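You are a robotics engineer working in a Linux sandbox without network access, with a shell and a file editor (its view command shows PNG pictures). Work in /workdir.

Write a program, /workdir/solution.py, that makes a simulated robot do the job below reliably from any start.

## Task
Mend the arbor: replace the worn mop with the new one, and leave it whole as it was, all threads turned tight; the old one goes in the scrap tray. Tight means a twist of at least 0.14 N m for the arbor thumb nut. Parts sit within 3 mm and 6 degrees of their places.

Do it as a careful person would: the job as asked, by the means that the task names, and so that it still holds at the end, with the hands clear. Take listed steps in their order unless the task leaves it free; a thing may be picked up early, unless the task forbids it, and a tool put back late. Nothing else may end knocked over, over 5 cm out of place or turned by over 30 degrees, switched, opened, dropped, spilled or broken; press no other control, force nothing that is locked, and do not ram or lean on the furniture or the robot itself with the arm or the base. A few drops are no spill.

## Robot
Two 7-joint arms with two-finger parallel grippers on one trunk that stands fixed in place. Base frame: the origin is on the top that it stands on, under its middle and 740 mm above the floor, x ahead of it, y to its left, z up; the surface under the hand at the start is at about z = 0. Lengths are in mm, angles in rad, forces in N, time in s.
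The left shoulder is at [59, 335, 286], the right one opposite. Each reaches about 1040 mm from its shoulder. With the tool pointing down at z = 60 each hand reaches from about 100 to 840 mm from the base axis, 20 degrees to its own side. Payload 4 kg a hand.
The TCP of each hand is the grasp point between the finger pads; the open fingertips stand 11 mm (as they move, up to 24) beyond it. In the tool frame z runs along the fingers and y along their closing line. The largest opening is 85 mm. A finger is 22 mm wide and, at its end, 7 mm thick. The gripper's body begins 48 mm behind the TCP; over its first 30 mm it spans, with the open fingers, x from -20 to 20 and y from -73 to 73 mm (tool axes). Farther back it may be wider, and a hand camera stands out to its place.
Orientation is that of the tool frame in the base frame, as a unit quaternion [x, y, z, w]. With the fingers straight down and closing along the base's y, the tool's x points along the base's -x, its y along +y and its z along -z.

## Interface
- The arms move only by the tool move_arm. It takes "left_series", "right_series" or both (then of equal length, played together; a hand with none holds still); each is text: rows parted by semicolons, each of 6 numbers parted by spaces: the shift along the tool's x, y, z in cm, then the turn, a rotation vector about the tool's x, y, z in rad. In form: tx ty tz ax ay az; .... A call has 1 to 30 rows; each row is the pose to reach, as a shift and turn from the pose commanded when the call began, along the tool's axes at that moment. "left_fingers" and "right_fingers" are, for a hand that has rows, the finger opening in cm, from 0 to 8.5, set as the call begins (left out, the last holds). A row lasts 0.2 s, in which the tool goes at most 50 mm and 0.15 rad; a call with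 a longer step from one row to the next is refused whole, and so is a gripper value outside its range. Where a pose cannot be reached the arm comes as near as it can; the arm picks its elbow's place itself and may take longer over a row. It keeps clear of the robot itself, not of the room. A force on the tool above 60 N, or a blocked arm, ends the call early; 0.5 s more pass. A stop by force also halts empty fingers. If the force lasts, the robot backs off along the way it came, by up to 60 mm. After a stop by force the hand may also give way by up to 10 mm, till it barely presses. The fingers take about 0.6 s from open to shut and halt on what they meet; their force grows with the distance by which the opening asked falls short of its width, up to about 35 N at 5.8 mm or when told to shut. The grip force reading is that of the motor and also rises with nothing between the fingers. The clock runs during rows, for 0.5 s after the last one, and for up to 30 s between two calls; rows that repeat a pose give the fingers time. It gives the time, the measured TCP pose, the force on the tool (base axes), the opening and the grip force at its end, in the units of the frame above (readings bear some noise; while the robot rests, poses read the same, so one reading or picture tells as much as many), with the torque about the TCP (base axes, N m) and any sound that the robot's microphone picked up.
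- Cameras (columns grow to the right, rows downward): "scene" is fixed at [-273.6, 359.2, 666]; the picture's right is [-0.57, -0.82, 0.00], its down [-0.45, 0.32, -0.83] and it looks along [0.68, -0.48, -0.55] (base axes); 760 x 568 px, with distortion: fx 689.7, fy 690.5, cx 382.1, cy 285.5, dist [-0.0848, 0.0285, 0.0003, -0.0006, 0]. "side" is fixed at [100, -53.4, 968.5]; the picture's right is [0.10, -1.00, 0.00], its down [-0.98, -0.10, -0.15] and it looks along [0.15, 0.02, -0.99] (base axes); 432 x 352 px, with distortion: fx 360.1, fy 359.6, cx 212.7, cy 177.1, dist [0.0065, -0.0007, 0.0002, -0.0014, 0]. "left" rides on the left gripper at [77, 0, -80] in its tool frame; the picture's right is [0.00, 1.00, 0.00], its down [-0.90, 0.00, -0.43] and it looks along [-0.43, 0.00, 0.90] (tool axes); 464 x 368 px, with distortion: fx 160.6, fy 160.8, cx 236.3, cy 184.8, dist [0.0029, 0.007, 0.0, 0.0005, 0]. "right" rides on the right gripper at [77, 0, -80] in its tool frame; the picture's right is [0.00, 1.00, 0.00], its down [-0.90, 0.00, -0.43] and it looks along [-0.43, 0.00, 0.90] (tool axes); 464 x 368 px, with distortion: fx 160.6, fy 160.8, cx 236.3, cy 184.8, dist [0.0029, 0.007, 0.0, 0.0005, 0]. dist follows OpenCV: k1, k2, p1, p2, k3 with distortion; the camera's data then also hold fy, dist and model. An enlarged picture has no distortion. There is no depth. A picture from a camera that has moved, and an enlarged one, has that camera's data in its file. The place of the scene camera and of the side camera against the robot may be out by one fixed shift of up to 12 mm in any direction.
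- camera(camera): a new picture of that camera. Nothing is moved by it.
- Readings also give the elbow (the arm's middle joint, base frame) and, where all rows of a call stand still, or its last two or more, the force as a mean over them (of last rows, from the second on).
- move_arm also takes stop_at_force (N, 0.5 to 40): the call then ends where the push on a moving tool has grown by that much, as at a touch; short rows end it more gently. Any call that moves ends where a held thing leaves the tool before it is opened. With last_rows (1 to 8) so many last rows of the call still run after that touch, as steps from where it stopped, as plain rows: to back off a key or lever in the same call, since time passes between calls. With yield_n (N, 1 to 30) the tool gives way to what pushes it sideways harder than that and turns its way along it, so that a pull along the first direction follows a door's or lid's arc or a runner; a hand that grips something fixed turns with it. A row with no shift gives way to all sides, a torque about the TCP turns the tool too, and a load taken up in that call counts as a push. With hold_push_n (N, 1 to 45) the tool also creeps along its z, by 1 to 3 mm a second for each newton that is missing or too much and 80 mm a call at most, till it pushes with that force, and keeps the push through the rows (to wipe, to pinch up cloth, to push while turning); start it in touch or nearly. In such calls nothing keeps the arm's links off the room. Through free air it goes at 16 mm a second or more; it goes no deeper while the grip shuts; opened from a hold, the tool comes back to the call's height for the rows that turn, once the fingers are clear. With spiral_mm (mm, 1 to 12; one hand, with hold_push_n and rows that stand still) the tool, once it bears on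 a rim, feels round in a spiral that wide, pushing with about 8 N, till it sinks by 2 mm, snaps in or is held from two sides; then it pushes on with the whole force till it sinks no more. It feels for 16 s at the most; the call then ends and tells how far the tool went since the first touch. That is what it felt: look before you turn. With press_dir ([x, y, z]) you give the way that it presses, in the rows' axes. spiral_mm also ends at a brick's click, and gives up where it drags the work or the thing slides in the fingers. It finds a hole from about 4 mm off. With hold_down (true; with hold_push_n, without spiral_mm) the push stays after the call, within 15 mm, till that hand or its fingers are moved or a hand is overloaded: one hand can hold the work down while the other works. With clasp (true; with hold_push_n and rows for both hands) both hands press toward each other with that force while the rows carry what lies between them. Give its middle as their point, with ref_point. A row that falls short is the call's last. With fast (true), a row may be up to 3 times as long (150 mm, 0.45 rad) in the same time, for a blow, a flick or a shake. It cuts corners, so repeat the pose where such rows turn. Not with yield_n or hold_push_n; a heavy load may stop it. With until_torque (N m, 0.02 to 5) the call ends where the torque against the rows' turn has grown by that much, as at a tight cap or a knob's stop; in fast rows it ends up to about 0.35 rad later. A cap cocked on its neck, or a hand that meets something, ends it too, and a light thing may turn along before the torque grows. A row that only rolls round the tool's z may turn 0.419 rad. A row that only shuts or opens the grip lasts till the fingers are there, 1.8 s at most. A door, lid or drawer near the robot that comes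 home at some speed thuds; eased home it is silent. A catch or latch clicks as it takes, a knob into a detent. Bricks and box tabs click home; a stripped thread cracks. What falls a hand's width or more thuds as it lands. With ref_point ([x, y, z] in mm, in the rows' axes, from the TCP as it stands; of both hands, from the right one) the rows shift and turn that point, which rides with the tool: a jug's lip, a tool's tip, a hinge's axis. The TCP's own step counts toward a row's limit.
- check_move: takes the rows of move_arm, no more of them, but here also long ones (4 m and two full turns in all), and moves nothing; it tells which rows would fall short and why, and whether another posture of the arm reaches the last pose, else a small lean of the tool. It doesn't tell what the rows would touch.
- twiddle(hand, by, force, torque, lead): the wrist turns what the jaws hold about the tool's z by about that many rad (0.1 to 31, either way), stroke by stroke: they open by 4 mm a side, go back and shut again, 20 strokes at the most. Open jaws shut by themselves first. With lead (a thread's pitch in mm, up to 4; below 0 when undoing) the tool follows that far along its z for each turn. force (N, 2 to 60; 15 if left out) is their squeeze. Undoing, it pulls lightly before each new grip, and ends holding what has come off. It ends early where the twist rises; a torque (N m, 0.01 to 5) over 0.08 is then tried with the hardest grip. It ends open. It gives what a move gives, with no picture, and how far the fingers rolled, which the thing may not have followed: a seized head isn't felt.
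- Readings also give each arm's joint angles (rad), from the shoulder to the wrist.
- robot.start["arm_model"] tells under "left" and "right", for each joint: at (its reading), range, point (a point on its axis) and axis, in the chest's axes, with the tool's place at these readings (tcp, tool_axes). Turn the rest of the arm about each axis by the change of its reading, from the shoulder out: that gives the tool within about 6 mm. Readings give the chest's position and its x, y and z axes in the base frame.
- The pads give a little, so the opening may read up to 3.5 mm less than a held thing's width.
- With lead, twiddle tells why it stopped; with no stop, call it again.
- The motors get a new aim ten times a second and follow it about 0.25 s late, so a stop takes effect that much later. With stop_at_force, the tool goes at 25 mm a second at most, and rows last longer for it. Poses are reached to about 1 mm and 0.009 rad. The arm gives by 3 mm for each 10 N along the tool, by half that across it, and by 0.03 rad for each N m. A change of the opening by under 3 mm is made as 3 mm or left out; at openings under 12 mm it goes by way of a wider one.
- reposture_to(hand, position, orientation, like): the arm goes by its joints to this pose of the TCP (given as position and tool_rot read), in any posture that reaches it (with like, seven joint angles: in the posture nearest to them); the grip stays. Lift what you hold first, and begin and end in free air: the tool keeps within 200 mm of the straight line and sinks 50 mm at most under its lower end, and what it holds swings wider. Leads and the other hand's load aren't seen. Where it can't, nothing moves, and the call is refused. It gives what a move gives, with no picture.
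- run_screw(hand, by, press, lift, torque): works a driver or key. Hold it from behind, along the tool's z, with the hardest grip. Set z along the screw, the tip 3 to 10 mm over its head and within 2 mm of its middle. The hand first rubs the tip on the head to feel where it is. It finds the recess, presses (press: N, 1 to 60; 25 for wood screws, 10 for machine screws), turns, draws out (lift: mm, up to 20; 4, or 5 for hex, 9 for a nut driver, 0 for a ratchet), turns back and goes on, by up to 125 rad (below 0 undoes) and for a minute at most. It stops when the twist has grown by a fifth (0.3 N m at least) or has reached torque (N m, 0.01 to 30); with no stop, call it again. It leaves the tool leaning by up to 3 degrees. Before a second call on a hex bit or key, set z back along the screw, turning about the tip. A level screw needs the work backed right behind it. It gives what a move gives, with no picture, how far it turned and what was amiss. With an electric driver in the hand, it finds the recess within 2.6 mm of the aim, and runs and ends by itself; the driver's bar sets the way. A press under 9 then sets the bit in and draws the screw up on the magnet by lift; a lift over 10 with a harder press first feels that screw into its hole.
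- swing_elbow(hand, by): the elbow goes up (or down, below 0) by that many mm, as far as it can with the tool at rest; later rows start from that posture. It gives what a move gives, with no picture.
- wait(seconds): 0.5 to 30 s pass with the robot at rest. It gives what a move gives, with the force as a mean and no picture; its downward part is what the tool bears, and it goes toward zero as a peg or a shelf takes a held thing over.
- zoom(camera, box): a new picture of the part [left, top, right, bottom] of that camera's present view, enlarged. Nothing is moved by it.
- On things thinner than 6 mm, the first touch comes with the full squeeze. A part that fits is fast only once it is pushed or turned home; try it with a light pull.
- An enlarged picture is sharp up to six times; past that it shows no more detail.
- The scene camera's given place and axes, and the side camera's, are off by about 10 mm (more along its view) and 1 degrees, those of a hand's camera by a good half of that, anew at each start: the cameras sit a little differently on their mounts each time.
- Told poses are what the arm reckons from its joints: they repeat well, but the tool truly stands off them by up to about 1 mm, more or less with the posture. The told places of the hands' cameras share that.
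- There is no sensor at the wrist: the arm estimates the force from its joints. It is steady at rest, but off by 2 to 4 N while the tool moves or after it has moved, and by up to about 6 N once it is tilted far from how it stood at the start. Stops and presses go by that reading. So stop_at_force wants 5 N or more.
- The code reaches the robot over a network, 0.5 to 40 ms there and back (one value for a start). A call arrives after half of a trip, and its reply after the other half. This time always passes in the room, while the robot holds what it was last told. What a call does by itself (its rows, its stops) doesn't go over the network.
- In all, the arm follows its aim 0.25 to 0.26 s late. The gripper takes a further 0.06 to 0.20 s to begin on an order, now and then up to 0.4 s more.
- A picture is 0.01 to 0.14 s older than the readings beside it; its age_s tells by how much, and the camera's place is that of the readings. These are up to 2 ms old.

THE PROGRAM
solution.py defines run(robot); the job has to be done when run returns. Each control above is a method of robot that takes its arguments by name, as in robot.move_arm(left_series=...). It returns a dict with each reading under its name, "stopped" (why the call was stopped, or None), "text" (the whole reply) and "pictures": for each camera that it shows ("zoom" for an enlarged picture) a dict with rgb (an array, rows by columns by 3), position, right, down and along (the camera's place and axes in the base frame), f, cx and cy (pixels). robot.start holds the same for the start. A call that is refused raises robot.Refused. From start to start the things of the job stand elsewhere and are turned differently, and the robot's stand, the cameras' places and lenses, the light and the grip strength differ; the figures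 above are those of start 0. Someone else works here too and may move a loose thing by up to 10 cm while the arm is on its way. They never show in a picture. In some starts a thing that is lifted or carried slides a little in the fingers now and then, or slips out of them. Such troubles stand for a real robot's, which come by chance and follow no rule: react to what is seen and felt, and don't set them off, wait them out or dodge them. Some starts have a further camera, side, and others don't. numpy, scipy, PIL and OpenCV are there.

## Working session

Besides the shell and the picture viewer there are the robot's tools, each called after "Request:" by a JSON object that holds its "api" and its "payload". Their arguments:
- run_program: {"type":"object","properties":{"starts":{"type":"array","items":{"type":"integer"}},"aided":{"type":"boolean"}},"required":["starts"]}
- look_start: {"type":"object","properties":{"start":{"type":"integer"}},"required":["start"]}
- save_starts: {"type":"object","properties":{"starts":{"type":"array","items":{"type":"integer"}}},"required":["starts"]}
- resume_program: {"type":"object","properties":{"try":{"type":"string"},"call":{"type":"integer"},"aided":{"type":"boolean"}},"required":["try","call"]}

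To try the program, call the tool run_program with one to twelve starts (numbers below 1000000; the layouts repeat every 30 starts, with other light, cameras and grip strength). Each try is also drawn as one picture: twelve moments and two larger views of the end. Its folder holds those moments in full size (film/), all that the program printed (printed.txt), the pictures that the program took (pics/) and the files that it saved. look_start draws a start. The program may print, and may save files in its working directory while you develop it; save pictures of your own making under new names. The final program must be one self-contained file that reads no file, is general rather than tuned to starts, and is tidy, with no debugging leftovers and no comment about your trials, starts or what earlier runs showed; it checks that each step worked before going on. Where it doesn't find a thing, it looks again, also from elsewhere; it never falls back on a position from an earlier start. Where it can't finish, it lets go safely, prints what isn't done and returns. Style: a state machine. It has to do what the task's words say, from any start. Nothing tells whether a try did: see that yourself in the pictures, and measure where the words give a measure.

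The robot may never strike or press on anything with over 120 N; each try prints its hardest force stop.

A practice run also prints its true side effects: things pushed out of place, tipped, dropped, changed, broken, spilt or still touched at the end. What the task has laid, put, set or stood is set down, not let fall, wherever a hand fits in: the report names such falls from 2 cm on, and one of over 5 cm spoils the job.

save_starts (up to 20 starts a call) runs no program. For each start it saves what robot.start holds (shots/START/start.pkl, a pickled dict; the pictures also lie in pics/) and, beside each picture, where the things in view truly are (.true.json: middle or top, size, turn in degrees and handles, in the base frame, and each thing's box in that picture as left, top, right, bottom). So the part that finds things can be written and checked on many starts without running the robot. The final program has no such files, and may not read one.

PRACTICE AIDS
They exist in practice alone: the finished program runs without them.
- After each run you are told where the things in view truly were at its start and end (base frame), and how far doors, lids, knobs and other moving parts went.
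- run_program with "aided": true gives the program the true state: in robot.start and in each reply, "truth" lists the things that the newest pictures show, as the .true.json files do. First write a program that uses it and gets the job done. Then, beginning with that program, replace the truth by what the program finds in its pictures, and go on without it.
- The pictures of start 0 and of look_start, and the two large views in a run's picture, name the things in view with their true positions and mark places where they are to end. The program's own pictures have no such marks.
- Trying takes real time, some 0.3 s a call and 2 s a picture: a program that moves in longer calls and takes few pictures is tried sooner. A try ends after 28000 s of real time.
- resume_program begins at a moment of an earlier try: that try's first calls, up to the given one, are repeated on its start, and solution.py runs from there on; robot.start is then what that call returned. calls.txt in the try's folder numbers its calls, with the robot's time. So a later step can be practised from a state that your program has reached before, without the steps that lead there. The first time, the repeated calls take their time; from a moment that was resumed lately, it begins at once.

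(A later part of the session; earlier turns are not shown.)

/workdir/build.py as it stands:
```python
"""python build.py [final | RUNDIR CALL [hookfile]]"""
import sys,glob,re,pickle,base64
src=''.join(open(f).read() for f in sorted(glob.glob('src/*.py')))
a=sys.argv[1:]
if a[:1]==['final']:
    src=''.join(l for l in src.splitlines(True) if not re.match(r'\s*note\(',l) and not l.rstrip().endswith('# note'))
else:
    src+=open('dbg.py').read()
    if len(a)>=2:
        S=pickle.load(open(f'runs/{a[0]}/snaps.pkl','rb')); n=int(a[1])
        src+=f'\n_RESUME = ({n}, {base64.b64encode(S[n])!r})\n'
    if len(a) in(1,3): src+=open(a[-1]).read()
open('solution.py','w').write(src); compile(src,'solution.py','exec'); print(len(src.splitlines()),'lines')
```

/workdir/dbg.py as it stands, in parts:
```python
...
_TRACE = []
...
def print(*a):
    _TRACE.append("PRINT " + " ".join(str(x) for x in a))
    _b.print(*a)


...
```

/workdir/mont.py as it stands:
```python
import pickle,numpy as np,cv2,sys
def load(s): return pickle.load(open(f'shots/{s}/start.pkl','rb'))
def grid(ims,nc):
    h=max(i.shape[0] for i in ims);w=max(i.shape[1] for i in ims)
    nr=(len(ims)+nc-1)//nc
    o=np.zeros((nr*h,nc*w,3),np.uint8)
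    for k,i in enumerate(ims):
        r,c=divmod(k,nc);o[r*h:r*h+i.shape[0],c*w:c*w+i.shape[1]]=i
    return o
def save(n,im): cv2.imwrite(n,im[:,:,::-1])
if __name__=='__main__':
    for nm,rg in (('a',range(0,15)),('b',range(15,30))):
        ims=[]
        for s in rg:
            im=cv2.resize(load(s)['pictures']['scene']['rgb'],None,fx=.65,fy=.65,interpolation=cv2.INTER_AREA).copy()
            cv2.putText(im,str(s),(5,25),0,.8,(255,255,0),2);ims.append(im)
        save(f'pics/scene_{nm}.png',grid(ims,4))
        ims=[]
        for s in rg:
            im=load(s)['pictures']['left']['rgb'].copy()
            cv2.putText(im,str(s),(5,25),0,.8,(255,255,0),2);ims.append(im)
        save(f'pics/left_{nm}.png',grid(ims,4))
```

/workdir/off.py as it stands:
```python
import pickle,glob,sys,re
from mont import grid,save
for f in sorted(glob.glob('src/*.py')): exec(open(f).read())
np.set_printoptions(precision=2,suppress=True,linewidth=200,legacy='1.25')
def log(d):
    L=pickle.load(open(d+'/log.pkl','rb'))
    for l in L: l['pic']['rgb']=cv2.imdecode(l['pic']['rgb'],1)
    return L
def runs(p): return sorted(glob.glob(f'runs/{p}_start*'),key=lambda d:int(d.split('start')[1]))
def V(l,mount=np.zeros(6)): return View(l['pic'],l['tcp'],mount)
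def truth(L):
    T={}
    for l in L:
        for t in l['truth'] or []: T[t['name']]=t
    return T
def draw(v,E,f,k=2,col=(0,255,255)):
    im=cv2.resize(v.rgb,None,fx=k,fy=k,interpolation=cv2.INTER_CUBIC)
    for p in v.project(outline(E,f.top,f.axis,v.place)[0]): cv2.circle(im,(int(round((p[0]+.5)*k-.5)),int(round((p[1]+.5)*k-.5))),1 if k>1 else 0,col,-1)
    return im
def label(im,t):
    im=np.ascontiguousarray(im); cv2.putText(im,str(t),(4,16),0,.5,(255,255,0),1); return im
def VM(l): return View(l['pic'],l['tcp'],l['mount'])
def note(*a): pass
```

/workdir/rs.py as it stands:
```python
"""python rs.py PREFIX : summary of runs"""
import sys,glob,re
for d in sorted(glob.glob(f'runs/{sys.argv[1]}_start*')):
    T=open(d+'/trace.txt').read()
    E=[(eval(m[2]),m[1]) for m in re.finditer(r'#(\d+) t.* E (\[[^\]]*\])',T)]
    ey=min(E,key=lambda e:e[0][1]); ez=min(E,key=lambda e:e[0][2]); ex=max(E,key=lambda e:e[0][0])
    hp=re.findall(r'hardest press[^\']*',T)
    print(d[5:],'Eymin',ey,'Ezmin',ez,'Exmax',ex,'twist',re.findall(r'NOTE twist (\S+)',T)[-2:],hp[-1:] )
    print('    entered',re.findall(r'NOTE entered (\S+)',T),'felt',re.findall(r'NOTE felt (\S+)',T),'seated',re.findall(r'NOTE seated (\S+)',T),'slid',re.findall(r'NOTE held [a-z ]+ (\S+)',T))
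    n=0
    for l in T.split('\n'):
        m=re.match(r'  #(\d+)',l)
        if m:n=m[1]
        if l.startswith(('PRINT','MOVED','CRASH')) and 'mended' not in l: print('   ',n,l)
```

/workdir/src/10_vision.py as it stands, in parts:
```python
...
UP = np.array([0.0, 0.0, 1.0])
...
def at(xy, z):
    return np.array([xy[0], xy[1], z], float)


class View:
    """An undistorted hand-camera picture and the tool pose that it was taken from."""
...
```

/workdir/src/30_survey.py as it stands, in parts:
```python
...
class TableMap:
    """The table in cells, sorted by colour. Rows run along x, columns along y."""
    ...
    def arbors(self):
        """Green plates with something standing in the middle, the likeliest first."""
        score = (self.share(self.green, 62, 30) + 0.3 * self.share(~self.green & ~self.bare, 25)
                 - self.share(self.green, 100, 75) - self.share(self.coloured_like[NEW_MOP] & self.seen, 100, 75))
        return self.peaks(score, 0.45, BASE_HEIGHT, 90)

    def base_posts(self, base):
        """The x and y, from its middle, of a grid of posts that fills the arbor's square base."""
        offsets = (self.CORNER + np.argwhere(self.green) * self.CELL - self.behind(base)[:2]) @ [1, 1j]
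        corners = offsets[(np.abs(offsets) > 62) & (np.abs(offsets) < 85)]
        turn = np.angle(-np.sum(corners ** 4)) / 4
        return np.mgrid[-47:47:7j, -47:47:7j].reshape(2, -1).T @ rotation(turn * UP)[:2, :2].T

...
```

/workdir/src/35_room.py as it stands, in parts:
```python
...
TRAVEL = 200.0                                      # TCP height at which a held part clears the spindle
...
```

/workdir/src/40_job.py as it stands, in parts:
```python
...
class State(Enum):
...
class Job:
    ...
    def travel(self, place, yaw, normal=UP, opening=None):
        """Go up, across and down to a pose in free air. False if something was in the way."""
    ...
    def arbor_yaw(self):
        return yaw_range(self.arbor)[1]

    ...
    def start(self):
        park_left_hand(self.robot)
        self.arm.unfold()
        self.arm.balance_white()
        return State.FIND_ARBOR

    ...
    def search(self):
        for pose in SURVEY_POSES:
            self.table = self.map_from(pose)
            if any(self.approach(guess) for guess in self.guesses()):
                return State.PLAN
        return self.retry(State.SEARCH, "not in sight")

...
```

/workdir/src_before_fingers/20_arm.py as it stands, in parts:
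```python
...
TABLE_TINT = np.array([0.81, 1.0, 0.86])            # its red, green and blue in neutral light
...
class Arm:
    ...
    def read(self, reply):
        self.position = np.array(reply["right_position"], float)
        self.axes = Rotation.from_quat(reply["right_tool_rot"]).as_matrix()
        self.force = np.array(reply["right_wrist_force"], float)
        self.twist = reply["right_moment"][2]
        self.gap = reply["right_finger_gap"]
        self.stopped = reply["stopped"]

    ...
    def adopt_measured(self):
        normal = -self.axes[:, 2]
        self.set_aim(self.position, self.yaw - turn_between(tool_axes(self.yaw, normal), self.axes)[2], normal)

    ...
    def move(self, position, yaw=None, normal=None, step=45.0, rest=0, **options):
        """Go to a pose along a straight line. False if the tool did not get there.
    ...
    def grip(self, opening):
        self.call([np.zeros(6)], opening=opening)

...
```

```bash
cd /workdir && cat > t30.py <<'EOF'
from off import *
errs=[]
for p in ('034','028','027','026','025'):
  for d in runs(p):
    L=log(d); T=truth(L[:8])
    if 'polishing arbor' not in T: continue
    ls=[l for l in L if l['state'][0]=='FIND_ARBOR' and 'map_from' in l['who']][:2]
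    g=np.ones(3); t=np.median(ls[0]['pic']['rgb'],(0,1))+1; g=TABLE_TINT*t[1]/t
    m=TableMap([View(dict(l['pic'],rgb=l['pic']['rgb']*g),l['tcp'],np.zeros(6)) for l in ls])
    b=m.arbors()[0]; P=m.base_posts(b); a=np.degrees(np.angle((P[-1]-P[-7])@[1,1j]))
    e=(a-T['polishing arbor']['yaw']+45)%90-45
    errs.append((d[5:],round(e,1)))
print(errs)
EOF
python t30.py
```

```text
Traceback (most recent call last):
  File "/workdir/t30.py", line 8, in <module>
    g=np.ones(3); t=np.median(ls[0]['pic']['rgb'],(0,1))+1; g=TABLE_TINT*t[1]/t
                              ~~^^^
IndexError: list index out of range
```

```bash
cd /workdir && sed -i "s/^    g=np.ones(3);/    if len(ls)<2: continue\n    g=np.ones(3);/" t30.py && python t30.py
```

```text
[('034_start301', 0.1), ('034_start303', 0.0), ('034_start304', 0.3), ('034_start305', 0.2), ('034_start309', -0.4), ('034_start311', 0.7), ('034_start312', 0.0), ('034_start318', 0.8), ('034_start322', 0.2), ('034_start324', 0.3), ('028_start7', 0.5), ('028_start10', 0.0), ('028_start13', 0.2), ('028_start14', 0.3), ('028_start15', -0.0), ('028_start16', -0.5), ('028_start19', 0.3), ('028_start20', -0.4), ('027_start2', 1.1), ('027_start6', -0.2), ('027_start7', 0.5), ('027_start8', -1.2), ('027_start10', 0.1), ('027_start13', 0.4)]
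```

```bash
cd /workdir && cat > hook_near.py <<'EOF'

def _hook(job):
    rng = np.random.default_rng(int(abs(job.robot.start["right_position"][0] * 1000 + job.robot.start["pictures"]["right"]["rgb"].sum())))
    count = Counter()
    cls = job.__class__
    def wrap(name, chance):
        plain = getattr(cls, name)
        def f(self):
            arm = self.arm
            if count[self.part] < 1 and rng.random() < chance:
                count[self.part] += 1
                a, d = rng.uniform(0, 6.28), rng.uniform(22, 58) + self.part.radius
                self.travel(at(self.arbor + d * np.array([math.cos(a), math.sin(a)]), TRAVEL), self.arbor_yaw())
                arm.move(arm.aim - rng.uniform(0, 40) * UP, step=5, stop_at_force=8)
                _TRACE.append(f"PRINT DROP {self.part.name} d={d:.0f} arbor {self.arbor}")
                arm.grip(min(85, arm.gap + 6))
                arm.grip(0)
                arm.adopt_measured()
                raise Dropped
            return plain(self)
        setattr(cls, name, f)
    wrap("set_down", 0.35)
    wrap("fit_on", 0.8)
    cls.thread_on = lambda self: State.DONE
EOF
python build.py hook_near.py
```

```text
1565 lines
```

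Request:
{"api": "run_program", "payload": {"starts": [301,305,311,318,322,324,303,309], "aided": true}}

```text
start 301: the program ran to its end; ended at 497 s after 353 calls; force stops 0; side effects: none; picture: runs/035_start301/film.png
truly, at the start (base frame, mm): polishing arbor middle [329.0, 33.0, 70.0], turned -110.0 degrees; felt wheel middle [329.0, 33.0, 72.0], turned -110.0 degrees; new mop middle [348.0, 184.0, 7.0], turned 29.0 degrees; arbor flange middle [329.0, 33.0, 108.0], turned -110.0 degrees; arbor collar middle [329.0, 33.0, 120.0], turned -110.0 degrees; arbor thumb nut middle [329.0, 33.0, 136.0], turned -110.0 degrees; worn mop middle [329.0, 33.0, 97.0], turned -110.0 degrees; scrap top [264.0, -138.0, 4.0], turned -103.0 degrees; arbor leaflet middle [546.0, -17.0, 133.0], turned -96.0 degrees; mop peg board middle [235.0, 274.0, 10.0], turned -86.0 degrees; scrap tray middle [264.0, -138.0, 14.0], turned -103.0 degrees
truly, at the end (base frame, mm): polishing arbor middle [329.0, 33.0, 70.0], turned -110.0 degrees; felt wheel middle [329.0, 33.0, 72.0], turned -110.0 degrees; brass spacer middle [329.0, 33.0, 84.0], turned -110.0 degrees; new mop middle [257.0, 37.0, 29.0], turned 66.0 degrees; arbor flange middle [402.0, 126.0, 4.0], turned -145.0 degrees; arbor collar middle [210.0, 12.0, 8.0], turned -139.0 degrees; arbor thumb nut middle [222.0, 77.0, 7.0], turned -22.0 degrees; worn mop middle [265.0, -138.0, 11.0], turned -139.0 degrees; scrap top [264.0, -138.0, 4.0], turned -103.0 degrees; duster middle [268.0, 549.0, 23.0], its own corners [[304.0, 573.0, 1.0], [247.0, 632.0, 1.0], [290.0, 638.0, 28.0], [219.0, 469.0, 1.0]], 18% lying open; arbor leaflet middle [546.0, -17.0, 133.0], turned -96.0 degrees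; scrap tray middle [264.0, -138.0, 14.0], turned -103.0 degrees; mop peg board middle [235.0, 274.0, 10.0], turned -86.0 degrees
new mop: it slipped out
new mop: not in sight
new mop: not where it was
new mop: not where it was
new mop: not where it was
new mop: not where it was
new mop: not where it was
new mop: not where it was
new mop: not where it was
Not done: the new mop is not on the arbor; the flange is not on the arbor; the collar is not on the arbor; the thumb nut is not on the arbor; the thumb nut has not been turned tight.

start 305: the program ran to its end; ended at 658 s after 415 calls; force stops 0; side effects: pa nut is still touched; picture: runs/035_start305/film.png
truly, at the start (base frame, mm): polishing arbor middle [264.0, 17.0, 70.0], turned -78.0 degrees; felt wheel middle [264.0, 17.0, 72.0], turned -78.0 degrees; new mop middle [423.0, 179.0, 7.0], turned 38.0 degrees; arbor flange middle [264.0, 17.0, 108.0], turned -78.0 degrees; arbor collar middle [264.0, 17.0, 120.0], turned -78.0 degrees; arbor thumb nut middle [264.0, 17.0, 136.0], turned -78.0 degrees; worn mop middle [264.0, 17.0, 97.0], turned -78.0 degrees; scrap top [310.0, -150.0, 4.0], turned -90.0 degrees; scrap tray middle [310.0, -150.0, 14.0], turned -90.0 degrees; arbor leaflet middle [612.0, 56.0, 133.0], turned -91.0 degrees; mop peg board middle [242.0, 297.0, 10.0], turned -100.0 degrees
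truly, at the end (base frame, mm): polishing arbor middle [264.0, 17.0, 70.0], turned -78.0 degrees; felt wheel middle [264.0, 17.0, 72.0], turned -78.0 degrees; new mop middle [264.0, 16.0, 97.0], turned -138.0 degrees; arbor flange middle [265.0, 17.0, 108.0], turned -63.0 degrees; arbor collar middle [265.0, 17.0, 120.0], turned -78.0 degrees; arbor thumb nut middle [264.0, 17.0, 143.0], turned -57.0 degrees; worn mop middle [311.0, -149.0, 11.0], turned 89.0 degrees; scrap top [310.0, -150.0, 4.0], turned -90.0 degrees; scrap tray middle [310.0, -150.0, 14.0], turned -90.0 degrees; duster middle [318.0, 549.0, 23.0], its own corners [[354.0, 573.0, 1.0], [297.0, 632.0, 1.0], [340.0, 638.0, 28.0], [269.0, 469.0, 1.0]], 18% lying open; mop peg board middle [242.0, 297.0, 10.0], turned -100.0 degrees; arbor leaflet middle [612.0, 56.0, 133.0], turned -91.0 degrees
worn mop: it slipped out
new mop: it slipped out
new mop: the fingers did not get round it
new mop: the fingers did not get round it
new mop: the fingers did not get round it
flange: it slipped out
thumb nut: it slipped out

start 311: the program ran to its end; ended at 1222 s after 651 calls; force stops 0; side effects: pa worn was dropped, not set down; picture: runs/035_start311/film.png
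truly, at the start (base frame, mm): polishing arbor middle [316.0, -27.0, 70.0], turned -79.0 degrees; felt wheel middle [316.0, -27.0, 72.0], turned -79.0 degrees; new mop middle [301.0, 250.0, 17.0], turned -124.0 degrees; arbor flange middle [316.0, -27.0, 108.0], turned -79.0 degrees; arbor collar middle [316.0, -27.0, 120.0], turned -79.0 degrees; arbor thumb nut middle [316.0, -27.0, 136.0], turned -79.0 degrees; worn mop middle [316.0, -27.0, 97.0], turned -79.0 degrees; scrap top [262.0, -248.0, 4.0], turned -95.0 degrees; arbor leaflet middle [517.0, -126.0, 133.0], turned -96.0 degrees; mop peg board middle [229.0, 238.0, 10.0], turned -81.0 degrees; scrap tray middle [262.0, -248.0, 14.0], turned -95.0 degrees
truly, at the end (base frame, mm): polishing arbor middle [316.0, -27.0, 70.0], turned -79.0 degrees; felt wheel middle [316.0, -27.0, 72.0], turned -79.0 degrees; brass spacer middle [316.0, -27.0, 84.0], turned -79.0 degrees; new mop middle [301.0, 250.0, 17.0], turned -124.0 degrees; arbor flange middle [287.0, 14.0, 32.0], turned -81.0 degrees; arbor collar middle [198.0, -18.0, 8.0], turned -163.0 degrees; arbor thumb nut middle [216.0, -84.0, 7.0], turned 13.0 degrees; worn mop middle [237.0, -49.0, 28.0], turned -79.0 degrees; scrap top [262.0, -248.0, 4.0], turned -95.0 degrees; duster middle [268.0, 500.0, 23.0], its own corners [[304.0, 523.0, 1.0], [247.0, 582.0, 1.0], [290.0, 588.0, 28.0], [219.0, 419.0, 1.0]], 18% lying open; arbor leaflet middle [517.0, -126.0, 133.0], turned -96.0 degrees; mop peg board middle [229.0, 238.0, 10.0], turned -81.0 degrees; scrap tray middle [262.0, -248.0, 14.0], turned -95.0 degrees
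flange: it slipped out
worn mop: it slipped out
worn mop: not in sight
worn mop: not in sight
worn mop: not in sight
worn mop: not in sight
worn mop: not in sight
worn mop: not in sight
worn mop: not in sight
Not done: the new mop is not on the arbor; the flange is not on the arbor; the collar is not on the arbor; the thumb nut is not on the arbor; the worn mop is not in the scrap tray; the thumb nut has not been turned tight.

start 318: the program ran to its end; ended at 808 s after 503 calls; force stops 0; side effects: pa scrap was pushed out of place; pa nut is still touched; picture: runs/035_start318/film.png
truly, at the start (base frame, mm): polishing arbor middle [374.0, 40.0, 70.0], turned -96.0 degrees; felt wheel middle [374.0, 40.0, 72.0], turned -96.0 degrees; new mop middle [306.0, 219.0, 17.0], turned 35.0 degrees; arbor flange middle [374.0, 40.0, 108.0], turned -96.0 degrees; arbor collar middle [374.0, 40.0, 120.0], turned -96.0 degrees; arbor thumb nut middle [374.0, 40.0, 136.0], turned -96.0 degrees; worn mop middle [374.0, 40.0, 97.0], turned -96.0 degrees; scrap top [315.0, -171.0, 4.0], turned -108.0 degrees; arbor leaflet middle [589.0, 46.0, 133.0], turned -82.0 degrees; mop peg board middle [290.0, 260.0, 10.0], turned -90.0 degrees; scrap tray middle [315.0, -171.0, 14.0], turned -108.0 degrees
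truly, at the end (base frame, mm): polishing arbor middle [374.0, 40.0, 70.0], turned -96.0 degrees; felt wheel middle [373.0, 41.0, 72.0], turned -96.0 degrees; new mop middle [373.0, 40.0, 97.0], turned -21.0 degrees; arbor flange middle [374.0, 41.0, 108.0], turned -100.0 degrees; arbor collar middle [373.0, 40.0, 120.0], turned 37.0 degrees; arbor thumb nut middle [374.0, 40.0, 143.0], turned -77.0 degrees; worn mop middle [461.0, -90.0, 19.0], turned -74.0 degrees; scrap top [432.0, -60.0, 21.0], turned -78.0 degrees; scrap tray middle [432.0, -62.0, 31.0], turned -78.0 degrees; arbor leaflet middle [589.0, 46.0, 133.0], turned -82.0 degrees; mop peg board middle [290.0, 260.0, 10.0], turned -90.0 degrees; duster middle [318.0, 550.0, 23.0], its own corners [[354.0, 573.0, 1.0], [297.0, 632.0, 1.0], [340.0, 638.0, 28.0], [269.0, 469.0, 1.0]], 18% lying open
thumb nut: it slipped out
new mop: it slipped out
new mop: it leaned when it was gripped
flange: it slipped out
flange: it leaned when it was gripped
collar: it slipped out
collar: laid down to stand it upright
thumb nut: laid down to stand it upright
thumb nut: not where it was
thumb nut: laid down to stand it upright

start 322: the program ran to its end; ended at 1749 s after 1075 calls; force stops 0; side effects: none; picture: runs/035_start322/film.png
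truly, at the start (base frame, mm): polishing arbor middle [246.0, 17.0, 70.0], turned -107.0 degrees; felt wheel middle [246.0, 17.0, 72.0], turned -107.0 degrees; new mop middle [393.0, 242.0, 7.0], turned -179.0 degrees; arbor flange middle [246.0, 17.0, 108.0], turned -107.0 degrees; arbor collar middle [246.0, 17.0, 120.0], turned -107.0 degrees; arbor thumb nut middle [246.0, 17.0, 136.0], turned -107.0 degrees; worn mop middle [246.0, 17.0, 97.0], turned -107.0 degrees; scrap top [318.0, -151.0, 4.0], turned -109.0 degrees; arbor leaflet middle [615.0, -1.0, 133.0], turned -88.0 degrees; scrap tray middle [318.0, -151.0, 14.0], turned -109.0 degrees; mop peg board middle [268.0, 264.0, 10.0], turned -70.0 degrees; duster middle [318.0, 550.0, 23.0], its own corners [[354.0, 573.0, 1.0], [297.0, 632.0, 1.0], [340.0, 638.0, 28.0], [269.0, 469.0, 1.0]], 18% lying open
truly, at the end (base frame, mm): polishing arbor middle [246.0, 17.0, 70.0], turned -107.0 degrees; felt wheel middle [246.0, 17.0, 72.0], turned -107.0 degrees; new mop middle [393.0, 242.0, 7.0], turned -179.0 degrees; arbor flange middle [246.0, 17.0, 108.0], turned -107.0 degrees; arbor thumb nut middle [204.0, -90.0, 7.0], turned -21.0 degrees; worn mop middle [246.0, 17.0, 97.0], turned -107.0 degrees; scrap top [318.0, -151.0, 4.0], turned -109.0 degrees; duster middle [317.0, 550.0, 22.0], its own corners [[354.0, 573.0, 1.0], [297.0, 632.0, 1.0], [338.0, 639.0, 29.0], [269.0, 469.0, 1.0]], 18% lying open; scrap tray middle [318.0, -151.0, 14.0], turned -109.0 degrees; arbor leaflet middle [615.0, -1.0, 133.0], turned -88.0 degrees; mop peg board middle [268.0, 264.0, 10.0], turned -70.0 degrees
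collar: it slipped out
collar: not in sight
collar: not in sight
collar: not in sight
collar: not in sight
collar: not in sight
collar: not in sight
collar: not in sight
Not done: the new mop is not on the arbor; the collar is not on the arbor; the thumb nut is not on the arbor; the worn mop is not in the scrap tray; the thumb nut has not been turned tight.

start 324: the program ran to its end; ended at 1353 s after 729 calls; force stops 0; side effects: none; picture: runs/035_start324/film.png
truly, at the start (base frame, mm): polishing arbor middle [171.0, 115.0, 70.0], turned -63.0 degrees; felt wheel middle [171.0, 115.0, 72.0], turned -63.0 degrees; new mop middle [247.0, 331.0, 17.0], turned 117.0 degrees; arbor flange middle [171.0, 115.0, 108.0], turned -63.0 degrees; arbor collar middle [171.0, 115.0, 120.0], turned -63.0 degrees; arbor thumb nut middle [171.0, 115.0, 136.0], turned -63.0 degrees; worn mop middle [171.0, 115.0, 97.0], turned -63.0 degrees; scrap top [262.0, -76.0, 4.0], turned -89.0 degrees; arbor leaflet middle [570.0, 69.0, 133.0], turned -89.0 degrees; scrap tray middle [262.0, -76.0, 14.0], turned -89.0 degrees; mop peg board middle [240.0, 360.0, 10.0], turned -90.0 degrees; duster middle [268.0, 650.0, 23.0], its own corners [[304.0, 673.0, 1.0], [247.0, 732.0, 1.0], [290.0, 738.0, 28.0], [219.0, 569.0, 1.0]], 18% lying open
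truly, at the end (base frame, mm): polishing arbor middle [171.0, 115.0, 70.0], turned -63.0 degrees; felt wheel middle [171.0, 115.0, 72.0], turned -63.0 degrees; new mop middle [247.0, 331.0, 17.0], turned 117.0 degrees; arbor flange middle [171.0, 115.0, 108.0], turned -63.0 degrees; arbor collar middle [171.0, 115.0, 120.0], turned -64.0 degrees; arbor thumb nut middle [128.0, 135.0, 35.0], turned 94.0 degrees; worn mop middle [171.0, 115.0, 97.0], turned -63.0 degrees; scrap top [262.0, -76.0, 4.0], turned -89.0 degrees; duster middle [268.0, 649.0, 22.0], its own corners [[304.0, 673.0, 1.0], [247.0, 732.0, 1.0], [290.0, 738.0, 28.0], [219.0, 569.0, 1.0]], 19% lying open; scrap tray middle [262.0, -76.0, 14.0], turned -89.0 degrees; arbor leaflet middle [570.0, 69.0, 133.0], turned -89.0 degrees; mop peg board middle [240.0, 360.0, 10.0], turned -90.0 degrees
thumb nut: it slipped out
thumb nut: not in sight
thumb nut: not in sight
thumb nut: not in sight
thumb nut: not in sight
thumb nut: not in sight
thumb nut: not in sight
thumb nut: not in sight
Not done: the new mop is not on the arbor; the thumb nut is not on the arbor; the worn mop is not in the scrap tray; the thumb nut has not been turned tight.

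start 303: the program ran to its end; ended at 705 s after 422 calls; force stops 0; side effects: none; picture: runs/035_start303/film.png
truly, at the start (base frame, mm): polishing arbor middle [178.0, 76.0, 70.0], turned -104.0 degrees; felt wheel middle [178.0, 76.0, 72.0], turned -104.0 degrees; new mop middle [248.0, 250.0, 17.0], turned 50.0 degrees; arbor flange middle [178.0, 76.0, 108.0], turned -104.0 degrees; arbor collar middle [178.0, 76.0, 120.0], turned -104.0 degrees; arbor thumb nut middle [178.0, 76.0, 136.0], turned -104.0 degrees; worn mop middle [178.0, 76.0, 97.0], turned -104.0 degrees; scrap top [261.0, -92.0, 4.0], turned -82.0 degrees; arbor leaflet middle [533.0, 50.0, 133.0], turned -88.0 degrees; duster middle [268.0, 599.0, 23.0], its own corners [[304.0, 623.0, 1.0], [247.0, 682.0, 1.0], [290.0, 688.0, 28.0], [219.0, 519.0, 1.0]], 18% lying open; mop peg board middle [240.0, 310.0, 10.0], turned -90.0 degrees; scrap tray middle [261.0, -92.0, 14.0], turned -82.0 degrees; copper wire spool middle [625.0, 675.0, 24.0], turned 90.0 degrees
truly, at the end (base frame, mm): polishing arbor middle [178.0, 76.0, 70.0], turned -104.0 degrees; felt wheel middle [178.0, 76.0, 72.0], turned -103.0 degrees; new mop middle [179.0, 76.0, 97.0], turned -116.0 degrees; arbor flange middle [179.0, 76.0, 108.0], turned 175.0 degrees; arbor collar middle [178.0, 76.0, 120.0], turned -56.0 degrees; arbor thumb nut middle [274.0, -8.0, 7.0], turned -115.0 degrees; worn mop middle [265.0, -89.0, 11.0], turned -151.0 degrees; scrap top [264.0, -92.0, 4.0], turned -78.0 degrees; duster middle [268.0, 599.0, 23.0], its own corners [[304.0, 623.0, 1.0], [247.0, 682.0, 1.0], [290.0, 688.0, 28.0], [219.0, 519.0, 1.0]], 18% lying open; arbor leaflet middle [533.0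, 50.0, 133.0], turned -88.0 degrees; scrap tray middle [264.0, -92.0, 14.0], turned -78.0 degrees; mop peg board middle [240.0, 310.0, 10.0], turned -90.0 degrees
thumb nut: it slipped out
collar: it slipped out
flange: it slipped out onto the spindle
new mop: it slipped out
new mop: it leaned when it was gripped
flange: it slipped out
thumb nut: the fingers did not get round it
thumb nut: the fingers did not get round it
thumb nut: the fingers did not get round it
thumb nut: the fingers did not get round it
thumb nut: the fingers did not get round it
thumb nut: the fingers did not get round it
thumb nut: the fingers did not get round it
Not done: the thumb nut is not on the arbor; the thumb nut has not been turned tight.

start 309: the program ran to its end; ended at 837 s after 525 calls; force stops 0; side effects: none; picture: runs/035_start309/film.png
truly, at the start (base frame, mm): polishing arbor middle [228.0, -32.0, 70.0], turned -105.0 degrees; felt wheel middle [228.0, -32.0, 72.0], turned -105.0 degrees; new mop middle [340.0, 169.0, 13.0], turned -73.0 degrees; arbor flange middle [228.0, -32.0, 108.0], turned -105.0 degrees; arbor collar middle [228.0, -32.0, 120.0], turned -105.0 degrees; arbor thumb nut middle [228.0, -32.0, 136.0], turned -105.0 degrees; worn mop middle [228.0, -32.0, 97.0], turned -105.0 degrees; scrap top [264.0, -214.0, 4.0], turned -96.0 degrees; arbor leaflet middle [538.0, -28.0, 133.0], turned -80.0 degrees; mop peg board middle [240.0, 210.0, 10.0], turned -90.0 degrees; scrap tray middle [264.0, -214.0, 14.0], turned -96.0 degrees; stamping block middle [600.0, -520.0, 15.0], turned -82.0 degrees
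truly, at the end (base frame, mm): polishing arbor middle [228.0, -32.0, 70.0], turned -105.0 degrees; felt wheel middle [228.0, -32.0, 72.0], turned -105.0 degrees; new mop middle [229.0, -32.0, 97.0], turned -91.0 degrees; arbor flange middle [228.0, -32.0, 108.0], turned 20.0 degrees; arbor collar middle [228.0, -33.0, 120.0], turned -120.0 degrees; arbor thumb nut middle [203.0, -21.0, 43.0], turned -48.0 degrees; worn mop middle [265.0, -217.0, 11.0], turned -135.0 degrees; scrap top [264.0, -217.0, 4.0], turned -94.0 degrees; duster middle [268.0, 500.0, 23.0], its own corners [[304.0, 523.0, 1.0], [247.0, 582.0, 1.0], [290.0, 588.0, 28.0], [219.0, 419.0, 1.0]], 18% lying open; arbor leaflet middle [538.0, -28.0, 133.0], turned -80.0 degrees; mop peg board middle [240.0, 210.0, 10.0], turned -90.0 degrees; scrap tray middle [264.0, -217.0, 14.0], turned -94.0 degrees
new mop: it leaned when it was gripped
new mop: it slipped out
flange: it slipped out
flange: the fingers did not get round it
collar: it slipped out
collar: it slipped out
thumb nut: it slipped out
thumb nut: the fingers did not get round it
thumb nut: the fingers did not get round it
thumb nut: the fingers did not get round it
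thumb nut: the fingers did not get round it
thumb nut: the fingers did not get round it
thumb nut: the fingers did not get round it
thumb nut: the fingers did not get round it
Not done: the thumb nut is not on the arbor; the thumb nut has not been turned tight.
```

```bash
cd /workdir && python rs.py 035 | cut -c1-150 | grep -v "^    entered" | grep -v "not in sight\|Eymin" | head -120
```

```text
    187 PRINT DROP new mop d=61 arbor [329.58  34.17]
    187 MOVED new mop [269.0, 33.0, 170.0] -> [257.0, 37.0, 29.0] tilt 73
    193 PRINT new mop: it slipped out
    236 PRINT new mop: not where it was
    255 PRINT new mop: not where it was
    274 PRINT new mop: not where it was
    293 PRINT new mop: not where it was
    312 PRINT new mop: not where it was
    331 PRINT new mop: not where it was
    350 PRINT new mop: not where it was
    353 PRINT Not done: the new mop is not on the arbor; the flange is not on the arbor; the collar is not on the arbor; the thumb nut is not on the a
    95 MOVED arbor thumb nut [178.0, 75.0, 181.0] -> [274.0, -13.0, 12.0] tilt 39
    96 MOVED arbor thumb nut [274.0, -13.0, 12.0] -> [275.0, -10.0, 7.0] tilt 0
    99 PRINT thumb nut: it slipped out
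    122 PRINT DROP collar d=65 arbor [178.42  76.01]
    122 MOVED arbor collar [242.0, 86.0, 175.0] -> [408.0, 89.0, 8.0] tilt 0
    128 PRINT collar: it slipped out
    149 PRINT flange: it slipped out onto the spindle
    212 PRINT DROP new mop d=73 arbor [178.55  76.56]
    212 MOVED new mop [218.0, 138.0, 171.0] -> [219.0, 142.0, 22.0] tilt 37
    218 PRINT new mop: it slipped out
    244 PRINT new mop: it leaned when it was gripped
    290 PRINT DROP flange d=73 arbor [178.74  76.31]
    290 MOVED arbor flange [159.0, 5.0, 176.0] -> [151.0, 6.0, 4.0] tilt 0
    296 PRINT flange: it slipped out
    368 MOVED worn mop [262.0, -93.0, 11.0] -> [265.0, -89.0, 11.0] tilt 0
    368 MOVED scrap tray [261.0, -94.0, 14.0] -82.0 -> [264.0, -92.0, 14.0] -78.0
    371 PRINT thumb nut: the fingers did not get round it
    379 PRINT thumb nut: the fingers did not get round it
    387 PRINT thumb nut: the fingers did not get round it
    395 PRINT thumb nut: the fingers did not get round it
    403 PRINT thumb nut: the fingers did not get round it
    411 PRINT thumb nut: the fingers did not get round it
    419 PRINT thumb nut: the fingers did not get round it
    422 PRINT Not done: the thumb nut is not on the arbor; the thumb nut has not been turned tight.
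    155 PRINT DROP worn mop d=69 arbor [264.09  17.47]
    155 MOVED worn mop [332.0, 30.0, 145.0] -> [337.0, 33.0, 22.0] tilt 37
    161 PRINT worn mop: it slipped out
    220 PRINT DROP new mop d=56 arbor [264.09  17.47]
    220 MOVED new mop [308.0, 52.0, 177.0] -> [306.0, 53.0, 35.0] tilt 0
    226 PRINT new mop: it slipped out
    241 PRINT new mop: the fingers did not get round it
    247 PRINT new mop: the fingers did not get round it
    256 PRINT new mop: the fingers did not get round it
    297 PRINT DROP flange d=52 arbor [264.17  16.88]
    297 MOVED arbor flange [226.0, -18.0, 174.0] -> [221.0, -14.0, 32.0] tilt 0
    303 PRINT flange: it slipped out
    378 PRINT DROP thumb nut d=61 arbor [264.63  17.6 ]
    378 MOVED arbor thumb nut [309.0, -25.0, 166.0] -> [309.0, -25.0, 35.0] tilt 0
    384 PRINT thumb nut: it slipped out
    185 PRINT new mop: it leaned when it was gripped
    205 PRINT DROP new mop d=83 arbor [228.05 -31.5 ]
    205 MOVED new mop [203.0, -110.0, 154.0] -> [202.0, -111.0, 7.0] tilt 0
    211 PRINT new mop: it slipped out
    262 PRINT DROP flange d=69 arbor [228.95 -31.75]
    268 PRINT flange: it slipped out
    283 PRINT flange: the fingers did not get round it
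    292 MOVED scrap tray [264.0, -214.0, 14.0] -96.0 -> [264.0, -217.0, 14.0] -94.0
    328 PRINT collar: it slipped out
    351 PRINT DROP collar d=56 arbor [228.58 -32.14]
    351 MOVED arbor collar [193.0, -76.0, 155.0] -> [200.0, -76.0, 36.0] tilt 0
    357 PRINT collar: it slipped out
    424 PRINT DROP thumb nut d=42 arbor [228.85 -31.52]
    424 MOVED arbor thumb nut [197.0, -5.0, 170.0] -> [203.0, -21.0, 43.0] tilt 139
    430 PRINT thumb nut: it slipped out
    467 PRINT thumb nut: the fingers did not get round it
    476 PRINT thumb nut: the fingers did not get round it
    485 PRINT thumb nut: the fingers did not get round it
    494 PRINT thumb nut: the fingers did not get round it
    503 PRINT thumb nut: the fingers did not get round it
    512 PRINT thumb nut: the fingers did not get round it
    521 PRINT thumb nut: the fingers did not get round it
    525 PRINT Not done: the thumb nut is not on the arbor; the thumb nut has not been turned tight.
    136 PRINT DROP flange d=50 arbor [316.39 -26.8 ]
    136 MOVED arbor flange [287.0, 14.0, 157.0] -> [287.0, 14.0, 32.0] tilt 0
    142 PRINT flange: it slipped out
    171 PRINT DROP worn mop d=58 arbor [316.41 -27.06]
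    171 MOVED worn mop [261.0, -45.0, 167.0] -> [237.0, -49.0, 28.0] tilt 90
    177 PRINT worn mop: it slipped out
    651 PRINT Not done: the new mop is not on the arbor; the flange is not on the arbor; the collar is not on the arbor; the thumb nut is not on the a
    98 PRINT DROP thumb nut d=43 arbor [373.2   39.95]
    104 PRINT thumb nut: it slipped out
    200 PRINT DROP new mop d=69 arbor [373.24  40.67]
    200 MOVED new mop [306.0, 219.0, 17.0] -> [342.0, -75.0, 19.0] tilt 155
    200 MOVED arbor flange [374.0, 40.0, 108.0] -> [264.0, -23.0, 4.0] tilt 0
    200 MOVED arbor collar [374.0, 40.0, 120.0] -> [257.0, 42.0, 8.0] tilt 0
    200 MOVED arbor thumb nut [363.0, -1.0, 143.0] -> [356.0, -77.0, 7.0] tilt 180
    200 MOVED worn mop [374.0, 40.0, 97.0] -> [315.0, -171.0, 11.0] tilt 0
    201 MOVED new mop [342.0, -75.0, 19.0] -> [338.0, -75.0, 17.0] tilt 156
    206 PRINT new mop: it slipped out
    220 MOVED worn mop [315.0, -171.0, 11.0] -> [317.0, -167.0, 11.0] tilt 0
    220 MOVED scrap tray [315.0, -171.0, 14.0] -108.0 -> [317.0, -168.0, 14.0] -109.0
    222 MOVED worn mop [317.0, -167.0, 11.0] -> [342.0, -165.0, 12.0] tilt 0
    222 MOVED scrap tray [317.0, -168.0, 14.0] -109.0 -> [332.0, -164.0, 15.0] -97.0
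    223 MOVED worn mop [342.0, -165.0, 12.0] -> [332.0, -164.0, 33.0] tilt 0
    223 MOVED scrap tray [332.0, -164.0, 15.0] -97.0 -> [321.0, -163.0, 36.0] -97.0
    224 MOVED worn mop [332.0, -164.0, 33.0] -> [332.0, -165.0, 178.0] tilt 0
    224 MOVED scrap tray [321.0, -163.0, 36.0] -97.0 -> [322.0, -164.0, 181.0] -97.0
    225 PRINT new mop: it leaned when it was gripped
    225 MOVED worn mop [332.0, -165.0, 178.0] -> [157.0, -69.0, 164.0] tilt 24
    225 MOVED scrap tray [322.0, -164.0, 181.0] -97.0 -> [139.0, -50.0, 179.0] -137.0
    226 MOVED worn mop [157.0, -69.0, 164.0] -> [157.0, -68.0, 80.0] tilt 24
    226 MOVED scrap tray [139.0, -50.0, 179.0] -137.0 -> [139.0, -50.0, 95.0] -137.0
    227 MOVED worn mop [157.0, -68.0, 80.0] -> [159.0, -70.0, 15.0] tilt 7
    227 MOVED scrap tray [139.0, -50.0, 95.0] -137.0 -> [139.0, -50.0, 22.0] -137.0
    229 MOVED worn mop [160.0, -71.0, 15.0] -> [160.0, -72.0, 12.0] tilt 1
    229 MOVED scrap tray [139.0, -51.0, 21.0] -137.0 -> [139.0, -51.0, 15.0] -137.0
    239 MOVED scrap tray [139.0, -52.0, 14.0] -137.0 -> [141.0, -49.0, 14.0] -138.0
    240 MOVED worn mop [161.0, -70.0, 11.0] -> [162.0, -70.0, 33.0] tilt 0
    240 MOVED scrap tray [141.0, -49.0, 14.0] -138.0 -> [141.0, -49.0, 36.0] -138.0
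    241 MOVED worn mop [162.0, -70.0, 33.0] -> [162.0, -70.0, 185.0] tilt 0
    241 MOVED scrap tray [141.0, -49.0, 36.0] -138.0 -> [142.0, -49.0, 188.0] -138.0
    242 MOVED worn mop [162.0, -70.0, 185.0] -> [473.0, -10.0, 185.0] tilt 1
    242 MOVED scrap tray [142.0, -49.0, 188.0] -138.0 -> [447.0, -24.0, 188.0] -65.0
    243 MOVED worn mop [473.0, -10.0, 185.0] -> [473.0, -10.0, 180.0] tilt 0
    243 MOVED scrap tray [447.0, -24.0, 188.0] -65.0 -> [447.0, -24.0, 183.0] -65.0
    247 MOVED worn mop [473.0, -10.0, 180.0] -> [441.0, -28.0, 165.0] tilt 0
    247 MOVED scrap tray [447.0, -24.0, 183.0] -65.0 -> [416.0, -41.0, 168.0] -65.0
    248 MOVED worn mop [441.0, -28.0, 165.0] -> [441.0, -27.0, 154.0] tilt 0
    248 MOVED scrap tray [416.0, -41.0, 168.0] -65.0 -> [416.0, -41.0, 157.0] -65.0
```

```bash
cd /workdir && cat > t31.py <<'EOF'
import glob,re,numpy as np
n=0;tot=0;slipruns=0
for d in sorted(glob.glob('runs/0[23]*_start*')):
    try: T=open(d+'/trace.txt').read().split('\n')
    except: continue
    if not any(l.startswith('STATE START') for l in T): continue
    tot+=1; any_=False
    arb=None
    for i,l in enumerate(T):
        m=re.search(r'NOTE mount .*\] \[\s*(\S+)\s+(\S+)\s+143',l)
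        if m: arb=np.array([float(m[1]),float(m[2])])
        if l.startswith('PRINT') and 'slipped out' in l:
            back=T[max(0,i-30):i]
            if any('PRINT DROP' in b for b in back): continue
            st=[b for b in back if b.startswith('STATE') and 'LOST' not in b]
            k=[j for j,b in enumerate(T[:i]) if b.startswith('STATE LOST')][-1]
            pos=re.search(r'\[(\S+), (\S+), (\S+)\] yaw',T[k-1]) or re.search(r'\[(\S+), (\S+), (\S+)\] yaw',T[k-2])
            mv=[b[6:] for b in T[k-3:i] if b.startswith('MOVED')]
            p=np.array([float(x) for x in pos.groups()]) if pos else None
            land=re.search(r'-> (\[[^]]*\]) tilt (\d+)',mv[-1]) if mv else None
            print(d[5:],l[6:28],st[-1].split()[1] if st else '', 'hand d',None if p is None or arb is None else round(np.linalg.norm(p[:2]-arb)),'z',None if p is None else p[2], 'land', (round(np.linalg.norm(np.array(eval(land[1]))[:2]-arb)),eval(land[1])[2],land[2]) if land and arb is not None else '')
            any_=True
    slipruns+=any_
print(tot,slipruns)
EOF
python t31.py
```

```text
023_start31 flange: it slipped out SET_DOWN hand d 120 z 38.1 land 
027_start2 flange: it slipped out LIFT hand d 0 z 158.4 land 
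027_start6 thumb nut: it slipped  SET_DOWN hand d 118 z 199.9 land (108, 7.0, '0')
027_start7 collar: it slipped out SET_DOWN hand d 123 z 105.1 land (111, 9.0, '90')
028_start16 thumb nut: it slipped  LIFT hand d 0 z 174.3 land 
028_start20 thumb nut: it slipped  SET_DOWN hand d 10 z 199.7 land 
028_start7 flange: it slipped out LIFT hand d 125 z 50.7 land 
029_start104 thumb nut: it slipped  SET_DOWN hand d 116 z 200.8 land 
029_start105 flange: it slipped out SET_DOWN hand d 131 z 200.2 land 
029_start105 new mop: it slipped ou LIFT hand d 347 z 200.5 land 
029_start109 thumb nut: it slipped  SET_DOWN hand d 49 z 200.0 land 
029_start109 flange: it slipped out SET_DOWN hand d 123 z 171.5 land 
029_start109 thumb nut: it slipped  STAND_UP hand d 236 z 86.4 land 
029_start110 thumb nut: it slipped  LIFT hand d 115 z 50.9 land 
029_start127 flange: it slipped out LIFT hand d 0 z 145.6 land 
029_start127 flange: it slipped out SET_DOWN hand d 33 z 199.9 land 
033_start257 flange: it slipped out SET_DOWN hand d 127 z 199.4 land 
034_start322 flange: it slipped out LIFT hand d 124 z 51.1 land 
034_start322 flange: it slipped out FIT_ON hand d 120 z 200.3 land 
035_start303 thumb nut: it slipped  SET_DOWN hand d 114 z 199.7 land (130, 7.0, '0')
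035_start303 flange: it slipped out LIFT hand d 0 z 160.1 land 
035_start309 collar: it slipped out LIFT hand d 127 z 53.2 land 
70 16
```

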